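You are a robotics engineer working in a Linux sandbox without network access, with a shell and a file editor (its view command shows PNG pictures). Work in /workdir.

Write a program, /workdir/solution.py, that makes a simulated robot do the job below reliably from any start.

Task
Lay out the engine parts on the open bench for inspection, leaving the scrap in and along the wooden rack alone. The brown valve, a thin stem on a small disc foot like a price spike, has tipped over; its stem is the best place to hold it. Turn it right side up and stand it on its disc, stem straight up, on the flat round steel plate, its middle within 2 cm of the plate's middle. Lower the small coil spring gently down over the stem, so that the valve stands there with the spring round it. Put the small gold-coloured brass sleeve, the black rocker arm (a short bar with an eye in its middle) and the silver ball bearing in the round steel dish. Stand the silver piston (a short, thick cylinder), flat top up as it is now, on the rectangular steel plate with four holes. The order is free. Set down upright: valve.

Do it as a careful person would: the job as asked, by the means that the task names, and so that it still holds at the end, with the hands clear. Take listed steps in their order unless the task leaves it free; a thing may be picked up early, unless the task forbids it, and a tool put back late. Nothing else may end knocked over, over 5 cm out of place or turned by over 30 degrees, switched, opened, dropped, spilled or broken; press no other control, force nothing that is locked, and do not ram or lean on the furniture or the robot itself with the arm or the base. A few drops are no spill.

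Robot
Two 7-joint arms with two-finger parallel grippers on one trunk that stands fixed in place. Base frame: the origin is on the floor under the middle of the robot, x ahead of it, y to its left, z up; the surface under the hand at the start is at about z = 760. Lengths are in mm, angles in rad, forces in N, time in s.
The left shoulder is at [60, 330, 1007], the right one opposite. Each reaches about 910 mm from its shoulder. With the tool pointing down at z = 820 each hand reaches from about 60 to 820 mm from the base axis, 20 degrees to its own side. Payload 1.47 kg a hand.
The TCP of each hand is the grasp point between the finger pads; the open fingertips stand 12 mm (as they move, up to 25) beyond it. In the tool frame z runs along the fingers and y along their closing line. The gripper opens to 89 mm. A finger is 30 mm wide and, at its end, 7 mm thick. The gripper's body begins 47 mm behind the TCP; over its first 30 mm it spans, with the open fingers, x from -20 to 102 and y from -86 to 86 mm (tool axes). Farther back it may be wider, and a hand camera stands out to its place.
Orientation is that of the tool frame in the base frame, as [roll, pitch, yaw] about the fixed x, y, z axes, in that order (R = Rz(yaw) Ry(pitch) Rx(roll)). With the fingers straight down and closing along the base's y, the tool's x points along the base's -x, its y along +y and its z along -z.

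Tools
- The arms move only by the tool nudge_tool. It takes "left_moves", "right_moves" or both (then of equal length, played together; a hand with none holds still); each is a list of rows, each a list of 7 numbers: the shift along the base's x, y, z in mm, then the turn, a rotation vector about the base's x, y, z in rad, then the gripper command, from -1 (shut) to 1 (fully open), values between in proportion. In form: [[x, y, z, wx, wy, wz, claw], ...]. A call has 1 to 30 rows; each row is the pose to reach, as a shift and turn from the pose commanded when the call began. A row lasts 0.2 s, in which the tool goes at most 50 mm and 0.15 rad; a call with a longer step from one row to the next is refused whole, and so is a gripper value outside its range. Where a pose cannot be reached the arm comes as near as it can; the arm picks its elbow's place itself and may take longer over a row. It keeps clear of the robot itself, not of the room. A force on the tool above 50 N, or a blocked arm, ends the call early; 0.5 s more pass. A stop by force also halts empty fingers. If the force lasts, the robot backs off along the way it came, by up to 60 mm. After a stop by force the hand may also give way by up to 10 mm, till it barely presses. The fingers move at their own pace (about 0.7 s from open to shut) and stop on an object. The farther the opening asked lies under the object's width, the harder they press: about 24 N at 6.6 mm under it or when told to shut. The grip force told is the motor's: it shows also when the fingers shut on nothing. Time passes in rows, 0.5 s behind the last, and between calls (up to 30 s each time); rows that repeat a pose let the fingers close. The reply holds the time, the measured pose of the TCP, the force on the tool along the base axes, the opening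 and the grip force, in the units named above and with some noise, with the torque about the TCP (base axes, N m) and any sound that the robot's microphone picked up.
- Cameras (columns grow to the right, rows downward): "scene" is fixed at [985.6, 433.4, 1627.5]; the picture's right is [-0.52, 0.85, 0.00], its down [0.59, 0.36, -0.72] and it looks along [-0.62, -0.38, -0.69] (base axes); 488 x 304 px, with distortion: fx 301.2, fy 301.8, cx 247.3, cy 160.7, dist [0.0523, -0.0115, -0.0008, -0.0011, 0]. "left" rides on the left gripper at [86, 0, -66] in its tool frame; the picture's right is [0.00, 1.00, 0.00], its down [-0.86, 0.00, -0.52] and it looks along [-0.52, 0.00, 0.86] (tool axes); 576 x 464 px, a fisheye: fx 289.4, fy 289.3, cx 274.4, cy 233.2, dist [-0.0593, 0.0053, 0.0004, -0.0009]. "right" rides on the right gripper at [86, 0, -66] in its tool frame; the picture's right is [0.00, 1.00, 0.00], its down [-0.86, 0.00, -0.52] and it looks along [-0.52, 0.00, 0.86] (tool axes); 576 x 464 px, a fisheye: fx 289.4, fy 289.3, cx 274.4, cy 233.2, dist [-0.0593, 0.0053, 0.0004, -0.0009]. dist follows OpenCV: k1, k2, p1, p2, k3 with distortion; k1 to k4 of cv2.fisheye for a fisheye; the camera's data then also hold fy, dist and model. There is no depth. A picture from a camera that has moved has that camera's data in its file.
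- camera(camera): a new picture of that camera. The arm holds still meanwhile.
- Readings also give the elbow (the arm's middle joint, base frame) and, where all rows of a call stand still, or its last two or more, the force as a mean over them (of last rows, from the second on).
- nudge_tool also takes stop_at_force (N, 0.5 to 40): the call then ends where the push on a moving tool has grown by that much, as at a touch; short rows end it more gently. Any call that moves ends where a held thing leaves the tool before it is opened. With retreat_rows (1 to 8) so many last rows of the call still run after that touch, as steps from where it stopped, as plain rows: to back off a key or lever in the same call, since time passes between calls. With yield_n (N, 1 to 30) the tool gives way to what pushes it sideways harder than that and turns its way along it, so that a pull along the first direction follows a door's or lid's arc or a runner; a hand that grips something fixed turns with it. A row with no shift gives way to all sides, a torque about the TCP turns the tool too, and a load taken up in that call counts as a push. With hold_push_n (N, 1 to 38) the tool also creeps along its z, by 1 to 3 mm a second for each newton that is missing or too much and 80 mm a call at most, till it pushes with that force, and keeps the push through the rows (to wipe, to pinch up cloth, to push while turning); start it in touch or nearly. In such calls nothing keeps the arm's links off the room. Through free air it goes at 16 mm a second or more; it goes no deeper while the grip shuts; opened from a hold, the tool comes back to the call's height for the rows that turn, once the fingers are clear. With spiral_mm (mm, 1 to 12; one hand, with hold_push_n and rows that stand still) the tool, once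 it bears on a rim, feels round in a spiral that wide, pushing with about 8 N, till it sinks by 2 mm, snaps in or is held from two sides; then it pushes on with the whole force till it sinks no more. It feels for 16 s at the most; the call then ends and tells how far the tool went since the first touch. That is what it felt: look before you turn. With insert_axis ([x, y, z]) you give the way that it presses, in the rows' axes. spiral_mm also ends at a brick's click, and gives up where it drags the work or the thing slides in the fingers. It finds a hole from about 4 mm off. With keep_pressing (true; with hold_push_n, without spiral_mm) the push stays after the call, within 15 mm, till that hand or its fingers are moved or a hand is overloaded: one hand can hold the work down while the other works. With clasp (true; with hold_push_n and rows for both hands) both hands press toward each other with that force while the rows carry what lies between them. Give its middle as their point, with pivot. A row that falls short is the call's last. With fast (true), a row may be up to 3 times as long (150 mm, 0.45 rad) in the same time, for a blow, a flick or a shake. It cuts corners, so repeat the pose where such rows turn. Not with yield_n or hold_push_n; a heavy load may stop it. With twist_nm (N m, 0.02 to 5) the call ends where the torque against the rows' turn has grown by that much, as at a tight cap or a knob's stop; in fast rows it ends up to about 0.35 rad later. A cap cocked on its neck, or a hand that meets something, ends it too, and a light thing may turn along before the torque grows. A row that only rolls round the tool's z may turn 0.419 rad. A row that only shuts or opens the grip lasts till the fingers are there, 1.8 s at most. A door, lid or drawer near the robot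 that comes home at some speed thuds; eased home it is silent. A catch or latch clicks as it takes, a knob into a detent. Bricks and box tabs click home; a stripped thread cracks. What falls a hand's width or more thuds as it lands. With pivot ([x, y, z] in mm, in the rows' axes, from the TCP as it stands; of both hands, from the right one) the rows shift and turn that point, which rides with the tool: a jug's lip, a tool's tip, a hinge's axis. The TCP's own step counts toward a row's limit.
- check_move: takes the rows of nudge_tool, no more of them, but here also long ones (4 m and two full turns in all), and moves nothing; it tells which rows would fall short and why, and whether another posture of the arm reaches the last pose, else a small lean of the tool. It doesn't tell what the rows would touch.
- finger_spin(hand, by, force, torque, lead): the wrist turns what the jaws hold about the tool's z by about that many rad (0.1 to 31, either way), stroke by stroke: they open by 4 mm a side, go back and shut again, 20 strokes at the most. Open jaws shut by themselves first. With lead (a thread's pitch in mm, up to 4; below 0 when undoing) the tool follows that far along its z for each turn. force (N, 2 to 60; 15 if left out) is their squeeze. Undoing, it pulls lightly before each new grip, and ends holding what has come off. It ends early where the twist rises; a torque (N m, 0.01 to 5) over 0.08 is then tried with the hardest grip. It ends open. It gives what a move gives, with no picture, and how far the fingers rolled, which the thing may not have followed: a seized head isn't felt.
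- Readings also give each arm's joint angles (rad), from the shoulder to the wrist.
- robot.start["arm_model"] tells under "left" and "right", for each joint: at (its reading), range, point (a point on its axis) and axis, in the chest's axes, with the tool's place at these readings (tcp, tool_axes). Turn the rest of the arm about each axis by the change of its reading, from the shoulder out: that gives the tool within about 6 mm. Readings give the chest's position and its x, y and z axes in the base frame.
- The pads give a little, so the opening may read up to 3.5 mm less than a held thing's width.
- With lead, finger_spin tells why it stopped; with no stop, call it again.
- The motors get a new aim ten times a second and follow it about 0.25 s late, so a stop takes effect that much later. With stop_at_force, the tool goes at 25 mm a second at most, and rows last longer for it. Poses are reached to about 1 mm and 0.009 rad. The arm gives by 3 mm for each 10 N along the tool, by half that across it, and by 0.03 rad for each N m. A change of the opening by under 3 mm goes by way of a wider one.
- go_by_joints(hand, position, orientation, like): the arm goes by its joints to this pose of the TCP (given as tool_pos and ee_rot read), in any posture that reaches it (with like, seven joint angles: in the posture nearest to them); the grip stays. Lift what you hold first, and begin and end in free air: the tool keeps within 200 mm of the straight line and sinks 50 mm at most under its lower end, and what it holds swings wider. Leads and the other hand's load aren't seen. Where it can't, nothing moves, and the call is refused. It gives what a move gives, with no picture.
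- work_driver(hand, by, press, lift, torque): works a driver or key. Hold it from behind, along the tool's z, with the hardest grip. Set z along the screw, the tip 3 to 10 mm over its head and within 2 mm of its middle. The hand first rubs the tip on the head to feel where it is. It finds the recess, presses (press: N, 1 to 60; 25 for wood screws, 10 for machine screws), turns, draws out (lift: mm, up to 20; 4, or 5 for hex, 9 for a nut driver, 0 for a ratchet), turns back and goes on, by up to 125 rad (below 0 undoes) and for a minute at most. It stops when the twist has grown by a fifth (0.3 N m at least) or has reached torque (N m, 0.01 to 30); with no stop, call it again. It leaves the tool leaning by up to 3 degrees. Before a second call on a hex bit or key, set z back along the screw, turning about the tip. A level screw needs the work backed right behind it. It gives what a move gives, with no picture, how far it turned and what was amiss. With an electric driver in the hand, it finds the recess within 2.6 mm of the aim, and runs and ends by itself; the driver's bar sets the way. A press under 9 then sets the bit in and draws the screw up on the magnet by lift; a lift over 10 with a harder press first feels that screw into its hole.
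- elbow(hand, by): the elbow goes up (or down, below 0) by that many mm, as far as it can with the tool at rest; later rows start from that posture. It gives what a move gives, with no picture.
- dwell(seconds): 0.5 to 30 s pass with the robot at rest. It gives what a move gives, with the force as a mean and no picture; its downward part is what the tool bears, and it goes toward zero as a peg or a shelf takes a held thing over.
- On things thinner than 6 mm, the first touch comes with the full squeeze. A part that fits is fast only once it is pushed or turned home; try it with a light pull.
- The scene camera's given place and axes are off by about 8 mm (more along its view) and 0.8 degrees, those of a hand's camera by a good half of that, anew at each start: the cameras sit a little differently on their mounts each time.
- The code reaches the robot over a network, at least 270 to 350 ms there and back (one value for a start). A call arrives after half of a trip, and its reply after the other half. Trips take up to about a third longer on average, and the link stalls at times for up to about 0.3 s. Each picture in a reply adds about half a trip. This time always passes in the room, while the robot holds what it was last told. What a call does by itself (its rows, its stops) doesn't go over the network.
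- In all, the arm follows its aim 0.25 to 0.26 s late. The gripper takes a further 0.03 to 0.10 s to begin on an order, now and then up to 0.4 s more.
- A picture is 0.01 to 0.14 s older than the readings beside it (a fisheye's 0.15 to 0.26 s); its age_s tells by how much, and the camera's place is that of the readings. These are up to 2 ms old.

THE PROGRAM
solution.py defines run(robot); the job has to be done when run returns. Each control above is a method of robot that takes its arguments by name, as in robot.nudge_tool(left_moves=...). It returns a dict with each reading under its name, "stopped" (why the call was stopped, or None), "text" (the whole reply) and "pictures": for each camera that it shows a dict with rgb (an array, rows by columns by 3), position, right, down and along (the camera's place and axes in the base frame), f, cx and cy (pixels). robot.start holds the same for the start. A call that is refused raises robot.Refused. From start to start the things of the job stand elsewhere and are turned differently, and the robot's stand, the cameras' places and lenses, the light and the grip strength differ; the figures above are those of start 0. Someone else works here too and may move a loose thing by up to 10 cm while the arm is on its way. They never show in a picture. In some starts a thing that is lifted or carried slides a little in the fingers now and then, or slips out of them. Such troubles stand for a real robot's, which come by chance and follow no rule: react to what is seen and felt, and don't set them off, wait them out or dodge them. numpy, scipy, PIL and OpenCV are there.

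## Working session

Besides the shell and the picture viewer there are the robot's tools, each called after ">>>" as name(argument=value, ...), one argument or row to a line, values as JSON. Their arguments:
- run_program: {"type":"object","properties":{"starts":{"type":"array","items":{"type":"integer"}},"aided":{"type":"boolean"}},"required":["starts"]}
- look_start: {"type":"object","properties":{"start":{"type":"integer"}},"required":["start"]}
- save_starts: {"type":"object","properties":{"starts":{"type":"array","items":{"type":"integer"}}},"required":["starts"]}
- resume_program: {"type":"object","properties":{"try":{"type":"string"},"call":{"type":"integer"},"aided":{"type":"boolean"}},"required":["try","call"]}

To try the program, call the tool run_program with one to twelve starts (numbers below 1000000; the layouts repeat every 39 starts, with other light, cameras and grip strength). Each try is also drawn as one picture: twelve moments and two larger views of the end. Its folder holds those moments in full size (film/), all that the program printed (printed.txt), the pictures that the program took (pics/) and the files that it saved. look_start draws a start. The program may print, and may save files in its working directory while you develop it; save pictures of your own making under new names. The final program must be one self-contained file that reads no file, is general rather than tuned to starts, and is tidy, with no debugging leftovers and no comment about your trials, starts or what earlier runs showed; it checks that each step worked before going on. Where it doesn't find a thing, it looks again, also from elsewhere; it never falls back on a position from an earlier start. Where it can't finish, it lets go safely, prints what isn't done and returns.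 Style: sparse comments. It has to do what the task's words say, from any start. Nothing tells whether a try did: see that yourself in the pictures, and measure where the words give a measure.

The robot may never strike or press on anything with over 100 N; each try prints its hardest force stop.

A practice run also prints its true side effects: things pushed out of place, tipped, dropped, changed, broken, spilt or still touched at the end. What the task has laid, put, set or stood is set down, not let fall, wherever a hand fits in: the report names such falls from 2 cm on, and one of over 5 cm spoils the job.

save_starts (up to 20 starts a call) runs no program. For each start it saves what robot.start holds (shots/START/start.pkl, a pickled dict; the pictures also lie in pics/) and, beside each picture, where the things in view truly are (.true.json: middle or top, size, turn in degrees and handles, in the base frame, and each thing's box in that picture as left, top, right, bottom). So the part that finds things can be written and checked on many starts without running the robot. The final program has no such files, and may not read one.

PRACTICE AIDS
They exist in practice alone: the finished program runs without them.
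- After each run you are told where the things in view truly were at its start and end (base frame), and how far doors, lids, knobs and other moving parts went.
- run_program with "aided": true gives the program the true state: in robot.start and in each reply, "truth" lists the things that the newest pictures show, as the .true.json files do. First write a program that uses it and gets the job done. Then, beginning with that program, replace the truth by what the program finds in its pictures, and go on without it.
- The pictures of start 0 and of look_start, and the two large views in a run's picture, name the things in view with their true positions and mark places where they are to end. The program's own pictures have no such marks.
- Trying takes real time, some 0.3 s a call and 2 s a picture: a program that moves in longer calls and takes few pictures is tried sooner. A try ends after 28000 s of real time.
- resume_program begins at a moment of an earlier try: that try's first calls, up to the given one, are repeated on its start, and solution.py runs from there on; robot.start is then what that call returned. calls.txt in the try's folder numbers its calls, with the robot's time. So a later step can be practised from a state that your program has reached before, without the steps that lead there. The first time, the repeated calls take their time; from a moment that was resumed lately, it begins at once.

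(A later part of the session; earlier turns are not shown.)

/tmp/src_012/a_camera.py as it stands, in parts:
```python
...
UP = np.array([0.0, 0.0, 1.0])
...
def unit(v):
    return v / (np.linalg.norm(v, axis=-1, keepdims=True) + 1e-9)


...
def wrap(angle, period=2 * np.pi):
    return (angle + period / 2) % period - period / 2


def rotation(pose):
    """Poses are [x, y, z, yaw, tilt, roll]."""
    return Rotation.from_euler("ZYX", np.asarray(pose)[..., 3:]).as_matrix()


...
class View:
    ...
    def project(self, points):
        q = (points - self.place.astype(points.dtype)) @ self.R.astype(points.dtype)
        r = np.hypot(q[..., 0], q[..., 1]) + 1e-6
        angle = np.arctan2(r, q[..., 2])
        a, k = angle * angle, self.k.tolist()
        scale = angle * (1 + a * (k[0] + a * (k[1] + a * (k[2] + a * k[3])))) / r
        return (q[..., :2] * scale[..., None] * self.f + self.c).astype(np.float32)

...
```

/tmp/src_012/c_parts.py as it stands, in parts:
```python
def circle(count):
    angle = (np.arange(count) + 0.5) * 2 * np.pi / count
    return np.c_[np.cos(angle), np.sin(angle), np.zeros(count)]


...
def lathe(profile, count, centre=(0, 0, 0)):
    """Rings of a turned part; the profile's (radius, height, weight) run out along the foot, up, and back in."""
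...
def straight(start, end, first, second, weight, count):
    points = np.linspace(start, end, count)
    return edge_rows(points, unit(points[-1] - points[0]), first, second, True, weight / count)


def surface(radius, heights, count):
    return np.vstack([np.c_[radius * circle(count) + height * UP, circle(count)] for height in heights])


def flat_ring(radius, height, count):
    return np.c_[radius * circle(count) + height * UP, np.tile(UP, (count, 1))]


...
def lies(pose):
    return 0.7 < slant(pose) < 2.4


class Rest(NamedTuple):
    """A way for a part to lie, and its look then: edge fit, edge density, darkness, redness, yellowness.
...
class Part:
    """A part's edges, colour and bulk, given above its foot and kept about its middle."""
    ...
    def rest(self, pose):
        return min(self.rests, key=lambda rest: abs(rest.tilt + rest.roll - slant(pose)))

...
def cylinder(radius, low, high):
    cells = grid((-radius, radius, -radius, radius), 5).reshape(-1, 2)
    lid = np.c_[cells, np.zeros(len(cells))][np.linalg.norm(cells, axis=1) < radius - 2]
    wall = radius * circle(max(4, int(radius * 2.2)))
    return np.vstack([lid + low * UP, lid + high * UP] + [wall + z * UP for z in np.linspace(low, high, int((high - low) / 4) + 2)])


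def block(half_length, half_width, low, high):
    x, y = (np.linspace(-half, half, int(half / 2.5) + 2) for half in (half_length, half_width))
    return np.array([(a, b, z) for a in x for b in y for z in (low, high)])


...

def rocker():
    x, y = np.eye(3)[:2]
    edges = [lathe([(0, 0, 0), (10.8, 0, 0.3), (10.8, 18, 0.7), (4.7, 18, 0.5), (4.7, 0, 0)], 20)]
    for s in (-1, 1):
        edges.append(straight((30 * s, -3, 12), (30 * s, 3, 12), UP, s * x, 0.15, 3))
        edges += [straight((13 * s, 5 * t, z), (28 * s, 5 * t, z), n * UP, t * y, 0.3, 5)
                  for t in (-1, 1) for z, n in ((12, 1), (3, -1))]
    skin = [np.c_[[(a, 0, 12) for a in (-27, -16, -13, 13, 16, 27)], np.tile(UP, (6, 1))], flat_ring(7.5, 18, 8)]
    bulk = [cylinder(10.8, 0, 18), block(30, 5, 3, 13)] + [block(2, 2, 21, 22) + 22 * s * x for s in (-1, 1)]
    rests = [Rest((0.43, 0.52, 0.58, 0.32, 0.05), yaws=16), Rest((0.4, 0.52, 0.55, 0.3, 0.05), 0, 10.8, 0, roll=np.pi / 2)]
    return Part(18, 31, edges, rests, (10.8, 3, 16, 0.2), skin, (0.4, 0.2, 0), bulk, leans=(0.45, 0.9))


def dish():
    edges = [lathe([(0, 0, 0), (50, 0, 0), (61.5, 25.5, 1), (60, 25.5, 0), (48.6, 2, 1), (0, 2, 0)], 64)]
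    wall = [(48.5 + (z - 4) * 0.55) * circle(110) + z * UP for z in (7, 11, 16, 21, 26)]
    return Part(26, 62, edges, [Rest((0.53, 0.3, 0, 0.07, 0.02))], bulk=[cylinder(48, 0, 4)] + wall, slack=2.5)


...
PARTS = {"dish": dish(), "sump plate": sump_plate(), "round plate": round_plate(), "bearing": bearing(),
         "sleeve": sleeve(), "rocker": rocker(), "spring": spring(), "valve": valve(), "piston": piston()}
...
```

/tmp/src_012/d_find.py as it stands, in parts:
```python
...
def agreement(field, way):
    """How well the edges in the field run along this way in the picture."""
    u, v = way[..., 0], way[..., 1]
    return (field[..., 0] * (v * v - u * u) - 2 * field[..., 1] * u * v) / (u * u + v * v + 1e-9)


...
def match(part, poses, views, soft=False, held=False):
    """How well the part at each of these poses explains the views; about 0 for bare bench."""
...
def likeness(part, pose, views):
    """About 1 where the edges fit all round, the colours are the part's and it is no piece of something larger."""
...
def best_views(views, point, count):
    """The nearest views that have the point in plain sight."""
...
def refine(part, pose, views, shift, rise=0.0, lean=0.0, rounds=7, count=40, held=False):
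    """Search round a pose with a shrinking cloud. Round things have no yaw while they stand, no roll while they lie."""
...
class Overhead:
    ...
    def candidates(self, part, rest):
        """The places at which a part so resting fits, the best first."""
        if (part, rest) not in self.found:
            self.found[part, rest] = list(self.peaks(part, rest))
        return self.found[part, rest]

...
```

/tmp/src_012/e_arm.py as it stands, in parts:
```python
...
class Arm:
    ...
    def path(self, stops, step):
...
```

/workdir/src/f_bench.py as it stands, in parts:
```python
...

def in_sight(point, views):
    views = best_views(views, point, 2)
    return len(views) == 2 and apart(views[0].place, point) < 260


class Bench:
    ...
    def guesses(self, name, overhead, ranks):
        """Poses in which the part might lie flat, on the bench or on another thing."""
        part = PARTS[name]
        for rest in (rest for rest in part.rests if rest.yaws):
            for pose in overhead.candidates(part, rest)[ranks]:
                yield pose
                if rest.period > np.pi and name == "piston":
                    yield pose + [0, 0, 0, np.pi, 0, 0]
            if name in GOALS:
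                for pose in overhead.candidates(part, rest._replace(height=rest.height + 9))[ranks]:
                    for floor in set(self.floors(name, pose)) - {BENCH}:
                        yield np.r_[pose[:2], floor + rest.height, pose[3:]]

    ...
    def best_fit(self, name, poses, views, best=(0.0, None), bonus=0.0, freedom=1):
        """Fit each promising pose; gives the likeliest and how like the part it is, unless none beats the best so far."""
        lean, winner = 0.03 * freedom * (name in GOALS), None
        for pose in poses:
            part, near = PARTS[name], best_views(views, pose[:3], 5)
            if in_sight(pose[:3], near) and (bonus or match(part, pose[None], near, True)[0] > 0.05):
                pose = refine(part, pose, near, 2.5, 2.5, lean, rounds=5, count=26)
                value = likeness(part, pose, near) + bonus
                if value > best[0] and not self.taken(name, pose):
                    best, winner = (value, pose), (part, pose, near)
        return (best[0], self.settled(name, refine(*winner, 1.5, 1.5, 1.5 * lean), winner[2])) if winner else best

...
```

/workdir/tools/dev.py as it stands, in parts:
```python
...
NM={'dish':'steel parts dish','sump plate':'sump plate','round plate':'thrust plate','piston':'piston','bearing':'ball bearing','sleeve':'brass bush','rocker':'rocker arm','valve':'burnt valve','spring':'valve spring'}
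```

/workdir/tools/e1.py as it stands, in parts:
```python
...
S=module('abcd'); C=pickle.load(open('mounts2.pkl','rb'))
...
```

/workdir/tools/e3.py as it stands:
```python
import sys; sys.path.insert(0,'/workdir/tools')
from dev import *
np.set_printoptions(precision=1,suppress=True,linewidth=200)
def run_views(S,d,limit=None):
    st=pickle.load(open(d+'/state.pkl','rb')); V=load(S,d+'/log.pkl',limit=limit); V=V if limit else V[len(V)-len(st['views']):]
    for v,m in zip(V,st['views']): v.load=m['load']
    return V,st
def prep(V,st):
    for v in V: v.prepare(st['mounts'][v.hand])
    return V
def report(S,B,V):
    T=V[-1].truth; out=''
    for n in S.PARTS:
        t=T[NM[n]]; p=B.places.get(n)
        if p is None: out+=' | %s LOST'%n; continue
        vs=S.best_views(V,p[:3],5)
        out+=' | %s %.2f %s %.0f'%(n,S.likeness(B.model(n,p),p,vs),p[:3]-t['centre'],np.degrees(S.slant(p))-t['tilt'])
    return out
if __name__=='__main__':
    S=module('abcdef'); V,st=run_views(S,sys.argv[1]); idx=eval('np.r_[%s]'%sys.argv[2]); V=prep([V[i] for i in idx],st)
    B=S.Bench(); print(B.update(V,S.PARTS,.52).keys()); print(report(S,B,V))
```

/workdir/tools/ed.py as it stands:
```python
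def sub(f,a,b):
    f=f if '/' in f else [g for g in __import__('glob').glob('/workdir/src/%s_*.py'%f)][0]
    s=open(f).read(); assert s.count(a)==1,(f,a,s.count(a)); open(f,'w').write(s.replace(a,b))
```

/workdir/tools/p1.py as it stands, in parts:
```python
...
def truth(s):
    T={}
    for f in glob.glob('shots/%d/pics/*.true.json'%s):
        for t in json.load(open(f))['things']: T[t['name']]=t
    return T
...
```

View /workdir/view/s.png

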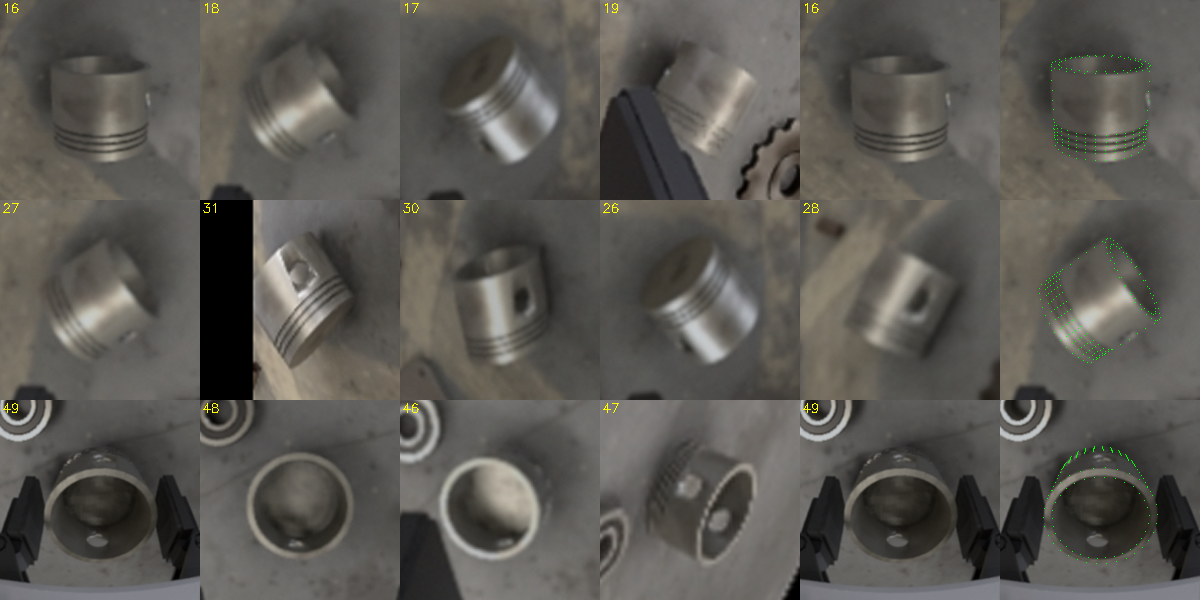

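```bash
cd /workdir && export OMP_NUM_THREADS=1 OPENBLAS_NUM_THREADS=1; python3 - <<'E'
import sys; sys.path.insert(0,'tools')
from ed import sub
s=open('src/c_parts.py').read()
a=s.index('def rocker():'); b=s.index('def dish():')
s=s[:a]+'''def rocker():
    x, y = np.eye(3)[:2]
    edges = [lathe([(4.7, 8, 0), (4.7, 0, 0.3), (10.7, 0, 0.45), (10.7, 16, 0.7), (4.7, 16, 0.5), (4.7, 8, 0)], 20)]
    for s in (-1, 1):
        edges += [straight((29.7 * s, -3, z), (29.7 * s, 3, z), n * UP, s * x, 0.15, 3) for z, n in ((12, 1), (4, -1))]
        for t in (-1, 1):
            edges += [straight((13 * s, 5 * t, z), (28 * s, 5 * t, z), n * UP, t * y, 0.3, 5) for z, n in ((12, 1), (4, -1))]
            edges.append(straight((29.7 * s, 5 * t, 6), (29.7 * s, 5 * t, 10), t * y, s * x, 0.08, 2))
    faces = [np.r_[(a, 0, 8) + 4.5 * way, way] for a in (-27, -17, -13, 13, 17, 27) for way in (UP, -UP, y, -y)]
    skin = [np.array(faces), flat_ring(7.5, 16, 8), surface(10.5, (8,), 8)]
    bulk = [cylinder(10.7, 0, 16), block(30, 5, 4, 12)] + [block(2, 2, 20, 22) + 25 * s * x for s in (-1, 1)]
    rests = [Rest((0.43, 0.52, 0.58, 0.32, 0.05), yaws=16), Rest((0.4, 0.52, 0.55, 0.3, 0.05), 0, 10.7, 0, roll=np.pi / 2)]
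    return Part(16, 31, edges, rests, (10.7, 2, 14, 0.2), skin, (0.4, 0.2, 0), bulk, leans=(0.45, 0.9))


'''+s[b:]
open('src/c_parts.py','w').write(s)
sub('f','''def in_sight(''','''def look_alikes(name, pose):
    """The pose and those that look much the same: the piston end for end, the lying sleeve across."""
    if name == "piston":
        return [pose, np.r_[pose[:4], wrap(pose[4] + np.pi), pose[5]]]
    return [pose] + [pose + [0, 0, 0, np.pi / 2, 0, 0]] * (name == "sleeve" and lies(pose))


def in_sight(''')
sub('f','''            for pose in overhead.candidates(part, rest)[ranks]:
                yield pose
                if rest.period > np.pi and name == "piston":
                    yield pose + [0, 0, 0, np.pi, 0, 0]
''','''            yield from overhead.candidates(part, rest)[ranks]
''')
sub('f','''                pose = refine(part, pose, near, 2.5, 2.5, lean, rounds=5, count=26)
''','''                fits = np.array([refine(part, twin, near, 2.5, 2.5, lean, rounds=5, count=26) for twin in look_alikes(name, pose)])
                pose = fits[match(part, fits, near).argmax()]
''')
E
cat > tools/looks.py <<'E'
# looks.py part tiltlo tilthi DIRGLOB... : features at the true pose for survey groups and close views
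import sys; sys.path.insert(0,'/workdir/tools')
from e3 import *
from dbg import S
n,lo,hi,cap=sys.argv[1],float(sys.argv[2]),float(sys.argv[3]),int(sys.argv[4]); p=S.PARTS[n]; ALL=[]
for d in sorted(sum([glob.glob('runs/'+g) for g in sys.argv[5:]],[])):
    try: V,st=run_views(S,d,110 if lo>5 else 12)
    except Exception as e: print(d,e); continue
    groups={}
    for i,v in enumerate(V):
        t=v.truth.get(NM[n])
        if t and NM[n] in v.seen and lo<=t['tilt']<=hi and v.load is None: groups.setdefault((tuple(np.round(np.array(t['centre'])/4)),t['tilt']//8),[]).append(v)
    for g in list(groups.values())[:cap]:
        t=g[-1].truth[NM[n]]; c=np.array(t['centre'],float); g=prep(sorted(g,key=lambda v:np.linalg.norm(v.place-c))[:14],st)
        for kind,vs in (('far ',S.best_views([v for v in g if v.tag=='survey'],c,4)),('near',S.best_views([v for v in g if v.tag!='survey'],c,1))):
            if len(vs)<1+(kind=='far '): continue
            a=np.radians(t['tilt']); ps=np.array([np.r_[c,y,a,0] if n!='rocker' or a<1 else np.r_[c,y,0,a] for y in np.arange(0,6.28,.13)])
            if n=='rocker':
                ps[:,:3]-=S.rotation(ps)[:,:,2]*3
            q=S.refine(p,ps[S.match(p,ps,vs,True).argmax()],vs,2,1*(kind=='far ')); L=S.likeness(p,q,vs); F=S.LAST[0]
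            tw=[S.match(p,S.refine(p,w,vs,2,1)[None],vs)[0] for w in S.look_alikes(n,q)]
            print(d[5:],kind,'L %.2f'%L,'edge %.2f'%((F[0]+F[1])/2),F[2:],'e',q[:3]-c,'twins',np.round(tw,2),'z',c[2],flush=True); ALL.append(np.r_[(F[0]+F[1])/2,F[4:]])
print(np.median(ALL,0),np.std(ALL,0))
E
(python3 tools/looks.py rocker 0 3 1 '011_*' '010_*' ; python3 tools/looks.py rocker 80 100 3 012_start2 012_start13 ) > /tmp/l1.txt 2>&1 & (python3 tools/looks.py piston 80 100 3 012_start1 012_start21 012_start8; python3 tools/looks.py piston 170 190 3 012_start1;  python3 tools/looks.py sleeve 80 100 2 012_start2 012_start4 012_start9 012_start13; python3 tools/looks.py piston 0 3 1 '010_*') > /tmp/l2.txt 2>&1; wait; cat /tmp/l1.txt /tmp/l2.txt
```

```text
010_start14 far  L 0.85 edge 0.38 [0.28 0.08 0.51 0.62 0.29 0.03] e [ 0.56  0.61 -3.87] twins [0.74] z 771.0
010_start15 far  L 0.99 edge 0.44 [0.23 0.06 0.53 0.61 0.35 0.07] e [ 0.24 -0.02 -3.47] twins [0.83] z 771.0
010_start16 far  L 0.81 edge 0.35 [0.27 0.05 0.51 0.63 0.33 0.05] e [ 0.15  0.31 -3.37] twins [0.74] z 771.0
010_start18 far  L 0.85 edge 0.39 [ 0.29 -0.03  0.5   0.46  0.31  0.05] e [-1.15 -0.36 -4.04] twins [0.7] z 771.0
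010_start20 far  L 0.82 edge 0.39 [ 0.33 -0.    0.52  0.43  0.28  0.05] e [-0.17  0.57 -4.19] twins [0.67] z 771.0
010_start33 far  L 0.91 edge 0.41 [0.26 0.09 0.54 0.69 0.32 0.06] e [ 1.09  0.75 -3.3 ] twins [0.84] z 771.0
011_start11 far  L 0.95 edge 0.45 [0.25 0.09 0.53 0.67 0.27 0.02] e [ 0.7  -0.55 -3.35] twins [0.81] z 771.0
011_start12 far  L 0.89 edge 0.39 [0.27 0.04 0.53 0.58 0.32 0.05] e [-0.51 -0.45 -4.36] twins [0.76] z 771.0
011_start17 far  L 0.84 edge 0.36 [0.27 0.09 0.53 0.58 0.32 0.05] e [ 0.3   0.31 -3.65] twins [0.74] z 771.0
011_start19 far  L 1.02 edge 0.47 [0.23 0.04 0.56 0.67 0.33 0.06] e [ 0.01  0.44 -3.39] twins [0.88] z 771.0
011_start23 far  L 0.90 edge 0.41 [0.28 0.05 0.56 0.64 0.35 0.07] e [-0.08 -0.27 -4.01] twins [0.82] z 771.0
011_start3 far  L 1.03 edge 0.46 [0.27 0.02 0.56 0.61 0.32 0.05] e [ 0.11 -0.13 -3.86] twins [0.85] z 771.0
011_start35 far  L 0.92 edge 0.41 [0.32 0.01 0.53 0.53 0.29 0.03] e [ 0.1   0.8  -3.33] twins [0.75] z 771.0
011_start36 far  L 0.33 edge 0.36 [ 0.26 -0.03  0.52  0.62  0.02  0.04] e [-0.39 -0.16 -3.91] twins [0.69] z 771.0
011_start5 far  L 1.08 edge 0.47 [0.26 0.03 0.54 0.59 0.32 0.06] e [ 0.24 -0.64 -3.29] twins [0.83] z 771.0
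011_start6 far  L 0.91 edge 0.41 [0.28 0.07 0.55 0.62 0.35 0.07] e [ 0.69 -0.09 -3.35] twins [0.81] z 771.0
011_start72 far  L 0.75 edge 0.35 [0.26 0.08 0.54 0.62 0.37 0.07] e [-0.39 -0.4  -3.62] twins [0.76] z 771.0
011_start94 far  L 0.88 edge 0.39 [0.27 0.04 0.54 0.64 0.3  0.06] e [ 0.28 -0.38 -3.76] twins [0.78] z 771.0
[0.4  0.53 0.62 0.32 0.05] [0.04 0.02 0.07 0.07 0.01]
012_start13 far  L 0.59 edge 0.29 [0.25 0.11 0.42 0.55 0.33 0.07] e [ 2.34  0.23 -0.09] twins [0.67] z 771.0
012_start13 near L 0.30 edge 0.16 [0.27 0.08 0.45 0.5  0.27 0.05] e [ 2.39 -0.45  0.  ] twins [0.49] z 771.0
012_start2 far  L 0.78 edge 0.34 [ 0.29 -0.02  0.53  0.44  0.26  0.03] e [ 1.78 -2.68  0.06] twins [0.66] z 771.0
012_start2 near L 0.34 edge 0.26 [0.23 0.   0.38 0.28 0.27 0.02] e [ 1.67 -2.18  0.  ] twins [0.58] z 771.0
012_start2 near L 0.83 edge 0.40 [0.34 0.1  0.43 0.56 0.23 0.02] e [ 1.08 -3.34  0.  ] twins [0.82] z 775.0
012_start2 near L 0.47 edge 0.46 [ 0.31  0.24  0.49  0.43  0.16 -0.02] e [ 1.19 -3.21  0.  ] twins [0.76] z 775.0
[0.32 0.44 0.47 0.26 0.03] [0.1  0.05 0.09 0.05 0.03]
012_start1 far  L 0.69 edge 0.27 [ 0.2   0.    0.38 -0.01 -0.02  0.  ] e [ 0.12 -0.07  1.52] twins [0.33 0.26] z 786.0
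012_start1 near L 0.56 edge 0.29 [0.31 0.   0.25 0.03 0.06 0.04] e [ 3.02 -0.36  0.  ] twins [0.45 0.39] z 786.0
012_start21 near L 1.03 edge 0.41 [ 0.3   0.    0.48 -0.08  0.    0.  ] e [-3.22 -4.51  0.  ] twins [0.51 0.49] z 787.0
012_start8 far  L 0.52 edge 0.22 [ 0.2   0.    0.37 -0.16 -0.03 -0.  ] e [-0.49  0.32  0.14] twins [0.31 0.27] z 787.0
012_start8 near L 0.75 edge 0.33 [0.34 0.   0.3  0.14 0.05 0.04] e [-0.07  0.98  0.  ] twins [0.55 0.45] z 787.0
[ 0.29  0.37 -0.01  0.    0.  ] [0.07 0.08 0.1  0.04 0.02]
012_start1 far  L 0.56 edge 0.32 [0.26 0.   0.5  0.13 0.03 0.05] e [-0.4  -0.37 -0.07] twins [0.44 0.51] z 782.0
012_start1 near L 0.56 edge 0.35 [0.24 0.   0.39 0.17 0.04 0.03] e [-0.2   0.21  0.  ] twins [0.54 0.44] z 782.0
012_start1 far  L 0.56 edge 0.33 [0.24 0.   0.42 0.26 0.02 0.04] e [-1.05  0.   -0.25] twins [0.4  0.41] z 790.0
012_start1 near L 0.44 edge 0.30 [ 0.24  0.    0.45  0.12 -0.    0.02] e [-2.23  1.02  0.  ] twins [0.4 0.4] z 790.0
[0.33 0.44 0.15 0.02 0.04] [0.02 0.04 0.06 0.01 0.01]
012_start2 near L 0.63 edge 0.47 [ 0.25 -0.04  0.68 -0.04  0.57  0.5 ] e [1.2  0.75 0.  ] twins [0.95 0.7 ] z 771.0
012_start2 near L 0.72 edge 0.60 [ 0.36 -0.01  0.65 -0.04  0.5   0.43] e [-0.89 -1.33  0.  ] twins [0.98 0.74] z 775.0
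012_start4 near L 0.72 edge 0.52 [ 0.27 -0.04  0.54 -0.01  0.62  0.53] e [-0.36  0.25  0.  ] twins [1.   0.68] z 771.0
012_start9 near L 0.70 edge 0.45 [ 0.24 -0.06  0.59  0.07  0.61  0.52] e [-0.07  1.14  0.  ] twins [0.96 0.69] z 771.0
[ 0.49  0.62 -0.03  0.59  0.51] [0.06 0.05 0.04 0.05 0.04]
010_start14 far  L 1.03 edge 0.31 [ 0.22  0.    0.37 -0.01  0.02  0.04] e [0.68 0.51 0.61] twins [0.42 0.36] z 782.0
010_start15 far  L 0.78 edge 0.28 [ 0.23  0.    0.3   0.1  -0.06  0.03] e [ 0.19 -0.1  -0.13] twins [0.35 0.3 ] z 782.0
010_start16 far  L 1.00 edge 0.30 [ 0.22  0.    0.34 -0.05  0.09  0.02] e [ 0.49 -0.03  0.4 ] twins [0.41 0.35] z 782.0
010_start18 far  L 0.90 edge 0.27 [0.24 0.   0.3  0.   0.04 0.03] e [-0.35 -0.14 -0.11] twins [0.34 0.28] z 782.0
010_start20 far  L 1.08 edge 0.33 [ 0.23  0.    0.33 -0.1   0.06  0.01] e [ 0.36 -0.56  0.25] twins [0.42 0.32] z 782.0
010_start33 far  L 0.91 edge 0.29 [0.23 0.   0.29 0.1  0.02 0.02] e [1.11 0.13 0.02] twins [0.36 0.32] z 782.0
[ 0.3   0.32 -0.    0.03  0.03] [0.02 0.03 0.07 0.04 0.01]
```

```bash
cd /workdir && export OMP_NUM_THREADS=1 OPENBLAS_NUM_THREADS=1; cat > tools/pp.py <<'E'
import sys; sys.path.insert(0,'/workdir/tools')
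from e3 import *
from dbg import S
p=S.PARTS['piston']
def ring(vs,q,r,z,side):
    out=S.circle(48); R=S.rotation(q); pts=((r*out+(z-22.5)*S.UP)@R.T+q[:3]).astype(np.float32); tan=(np.cross(S.UP,out)@R.T).astype(np.float32); tot=m=0
    for v in vs:
        ray=S.unit(v.place-pts); nrm=(out if side==0 else np.tile(side*S.UP,(48,1)))@R.T; w=np.clip(3*(ray*nrm).sum(1),0,1)/np.linalg.norm(v.place-q[:3])**2
        px=v.project(pts[None]); w=w*(cv2.remap(v.blocked,px,None,cv2.INTER_NEAREST)[0]>9e3); f=S.agreement(cv2.remap(v.edges[0],px,None,cv2.INTER_LINEAR),v.project((pts+tan)[None])-px)[0]; tot+=(w*f).sum(); m+=w.sum()
    return tot/(m+1e-12)
for a in sys.argv[1:]:
    d,r=a.split('@'); idx=eval('np.r_[%s]'%r); V,st=run_views(S,'runs/'+d,idx.max()+1); W=prep([V[i] for i in idx],st); t=W[-1].truth['piston']; c=np.array(t['centre'],float); vs=S.best_views(W,c,5)
    ps=np.array([np.r_[c,y,np.radians(t['tilt']),0] for y in np.arange(0,6.28,.13)]); q=S.refine(p,ps[S.match(p,ps,vs,True).argmax()],vs,2,1)
    print(a,t['tilt'],len(vs),q)
    print('  foot ',np.array([ring(vs,q,r,0,-1) for r in np.arange(19,28.)]))
    print('  crown',np.array([ring(vs,q,r,45,1) for r in np.arange(19,28.)]))
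    print('  side ',np.array([ring(vs,q,26,z,0) for z in np.arange(1,46,2.)]))
E
python3 tools/pp.py 012_start1@44:48 012_start1@48:49 012_start1@16:20 012_start1@0:12 012_start8@16:20 012_start21@20:26 010_start14@0:12 010_start15@0:12 010_start16@0:12 011_start3@0:12 011_start5@0:12
```

```text
012_start1@44:48 180 2 [ 475.6  -279.37  781.93    0.      3.14    0.  ]
  foot  [0.06 0.17 0.37 0.55 0.62 0.62 0.62 0.67 0.7 ]
  crown [0. 0. 0. 0. 0. 0. 0. 0. 0.]
  side  [0.74 0.71 0.59 0.47 0.39 0.32 0.23 0.15 0.1  0.06 0.05 0.06 0.1  0.13 0.13 0.09 0.06 0.04 0.03 0.04 0.1  0.19 0.26]
012_start1@48:49 180 1 [ 475.61 -278.93  783.97    0.65    3.14    0.  ]
  foot  [0.17 0.23 0.37 0.7  0.8  0.55 0.43 0.67 0.53]
  crown [0. 0. 0. 0. 0. 0. 0. 0. 0.]
  side  [0. 0. 0. 0. 0. 0. 0. 0. 0. 0. 0. 0. 0. 0. 0. 0. 0. 0. 0. 0. 0. 0. 0.]
012_start1@16:20 90 4 [654.21 -46.18 786.57   2.37   1.57   0.  ]
  foot  [0.16 0.2  0.26 0.32 0.37 0.39 0.39 0.38 0.34]
  crown [0.16 0.21 0.28 0.36 0.46 0.54 0.57 0.57 0.51]
  side  [ 0.24 -0.09 -0.12 -0.13 -0.13 -0.09 -0.13 -0.18 -0.15 -0.12 -0.13 -0.13 -0.13 -0.1   0.07  0.21  0.21  0.21  0.21  0.31  0.37  0.1   0.45]
012_start1@0:12 0 5 [439.64 -54.83 782.03   3.25   0.     0.  ]
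  foot  [0. 0. 0. 0. 0. 0. 0. 0. 0.]
  crown [0.09 0.07 0.08 0.13 0.24 0.4  0.52 0.59 0.58]
  side  [0.53 0.42 0.29 0.22 0.21 0.2  0.2  0.22 0.22 0.2  0.17 0.14 0.15 0.21 0.23 0.22 0.19 0.23 0.33 0.47 0.61 0.67 0.62]
012_start8@16:20 90 1 [650.9   78.75 787.37   2.11   1.57   0.  ]
  foot  [0. 0. 0. 0. 0. 0. 0. 0. 0.]
  crown [0.43 0.44 0.45 0.45 0.46 0.47 0.47 0.44 0.4 ]
  side  [ 0.37 -0.14 -0.16 -0.15 -0.14 -0.1  -0.07 -0.11 -0.12 -0.07 -0.13 -0.21 -0.18 -0.23 -0.04  0.45  0.35  0.42  0.38  0.44  0.4  -0.13  0.64]
012_start21@20:26 90 5 [484.56  -0.35 787.42   1.56   1.57   0.  ]
  foot  [0.22 0.23 0.24 0.26 0.26 0.24 0.23 0.21 0.19]
  crown [0.13 0.16 0.21 0.29 0.4  0.53 0.63 0.66 0.59]
  side  [ 0.3  -0.12 -0.2  -0.18 -0.19 -0.2  -0.2  -0.2  -0.23 -0.24 -0.23 -0.23 -0.22 -0.15  0.2   0.26  0.17  0.19  0.18  0.27  0.19  0.19  0.64]
010_start14@0:12 0 5 [603.58 292.5  782.63   0.52   0.     0.  ]
  foot  [0. 0. 0. 0. 0. 0. 0. 0. 0.]
  crown [0.15 0.12 0.11 0.14 0.23 0.37 0.52 0.59 0.57]
  side  [0.41 0.34 0.3  0.27 0.25 0.23 0.21 0.17 0.13 0.11 0.11 0.12 0.16 0.22 0.24 0.19 0.12 0.12 0.22 0.39 0.57 0.67 0.68]
010_start15@0:12 0 5 [648.04 199.85 781.83   3.25   0.     0.  ]
  foot  [0. 0. 0. 0. 0. 0. 0. 0. 0.]
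  crown [0.03 0.04 0.05 0.08 0.18 0.34 0.46 0.52 0.52]
  side  [0.4  0.32 0.26 0.25 0.26 0.25 0.23 0.2  0.16 0.12 0.09 0.1  0.13 0.2  0.25 0.21 0.15 0.15 0.22 0.36 0.53 0.63 0.6 ]
010_start16@0:12 0 5 [464.61 216.03 782.31   1.04   0.     0.  ]
  foot  [0. 0. 0. 0. 0. 0. 0. 0. 0.]
  crown [0.08 0.04 0.03 0.06 0.16 0.32 0.48 0.61 0.63]
  side  [0.42 0.37 0.32 0.28 0.25 0.23 0.23 0.22 0.2  0.18 0.17 0.17 0.19 0.23 0.24 0.19 0.13 0.12 0.2  0.39 0.59 0.67 0.63]
011_start3@0:12 0 5 [508.4   36.36 782.29   2.86   0.     0.  ]
  foot  [0. 0. 0. 0. 0. 0. 0. 0. 0.]
  crown [0.09 0.06 0.05 0.08 0.16 0.31 0.5  0.65 0.64]
  side  [0.49 0.36 0.29 0.27 0.23 0.19 0.16 0.15 0.13 0.1  0.11 0.13 0.13 0.14 0.14 0.11 0.11 0.15 0.29 0.49 0.68 0.75 0.71]
011_start5@0:12 0 5 [413.98 167.12 782.03   1.95   0.     0.  ]
  foot  [0. 0. 0. 0. 0. 0. 0. 0. 0.]
  crown [0.09 0.06 0.05 0.08 0.19 0.37 0.53 0.62 0.6 ]
  side  [0.52 0.44 0.37 0.33 0.3  0.28 0.3  0.31 0.28 0.23 0.22 0.24 0.27 0.33 0.33 0.27 0.21 0.2  0.27 0.43 0.63 0.74 0.73]
```

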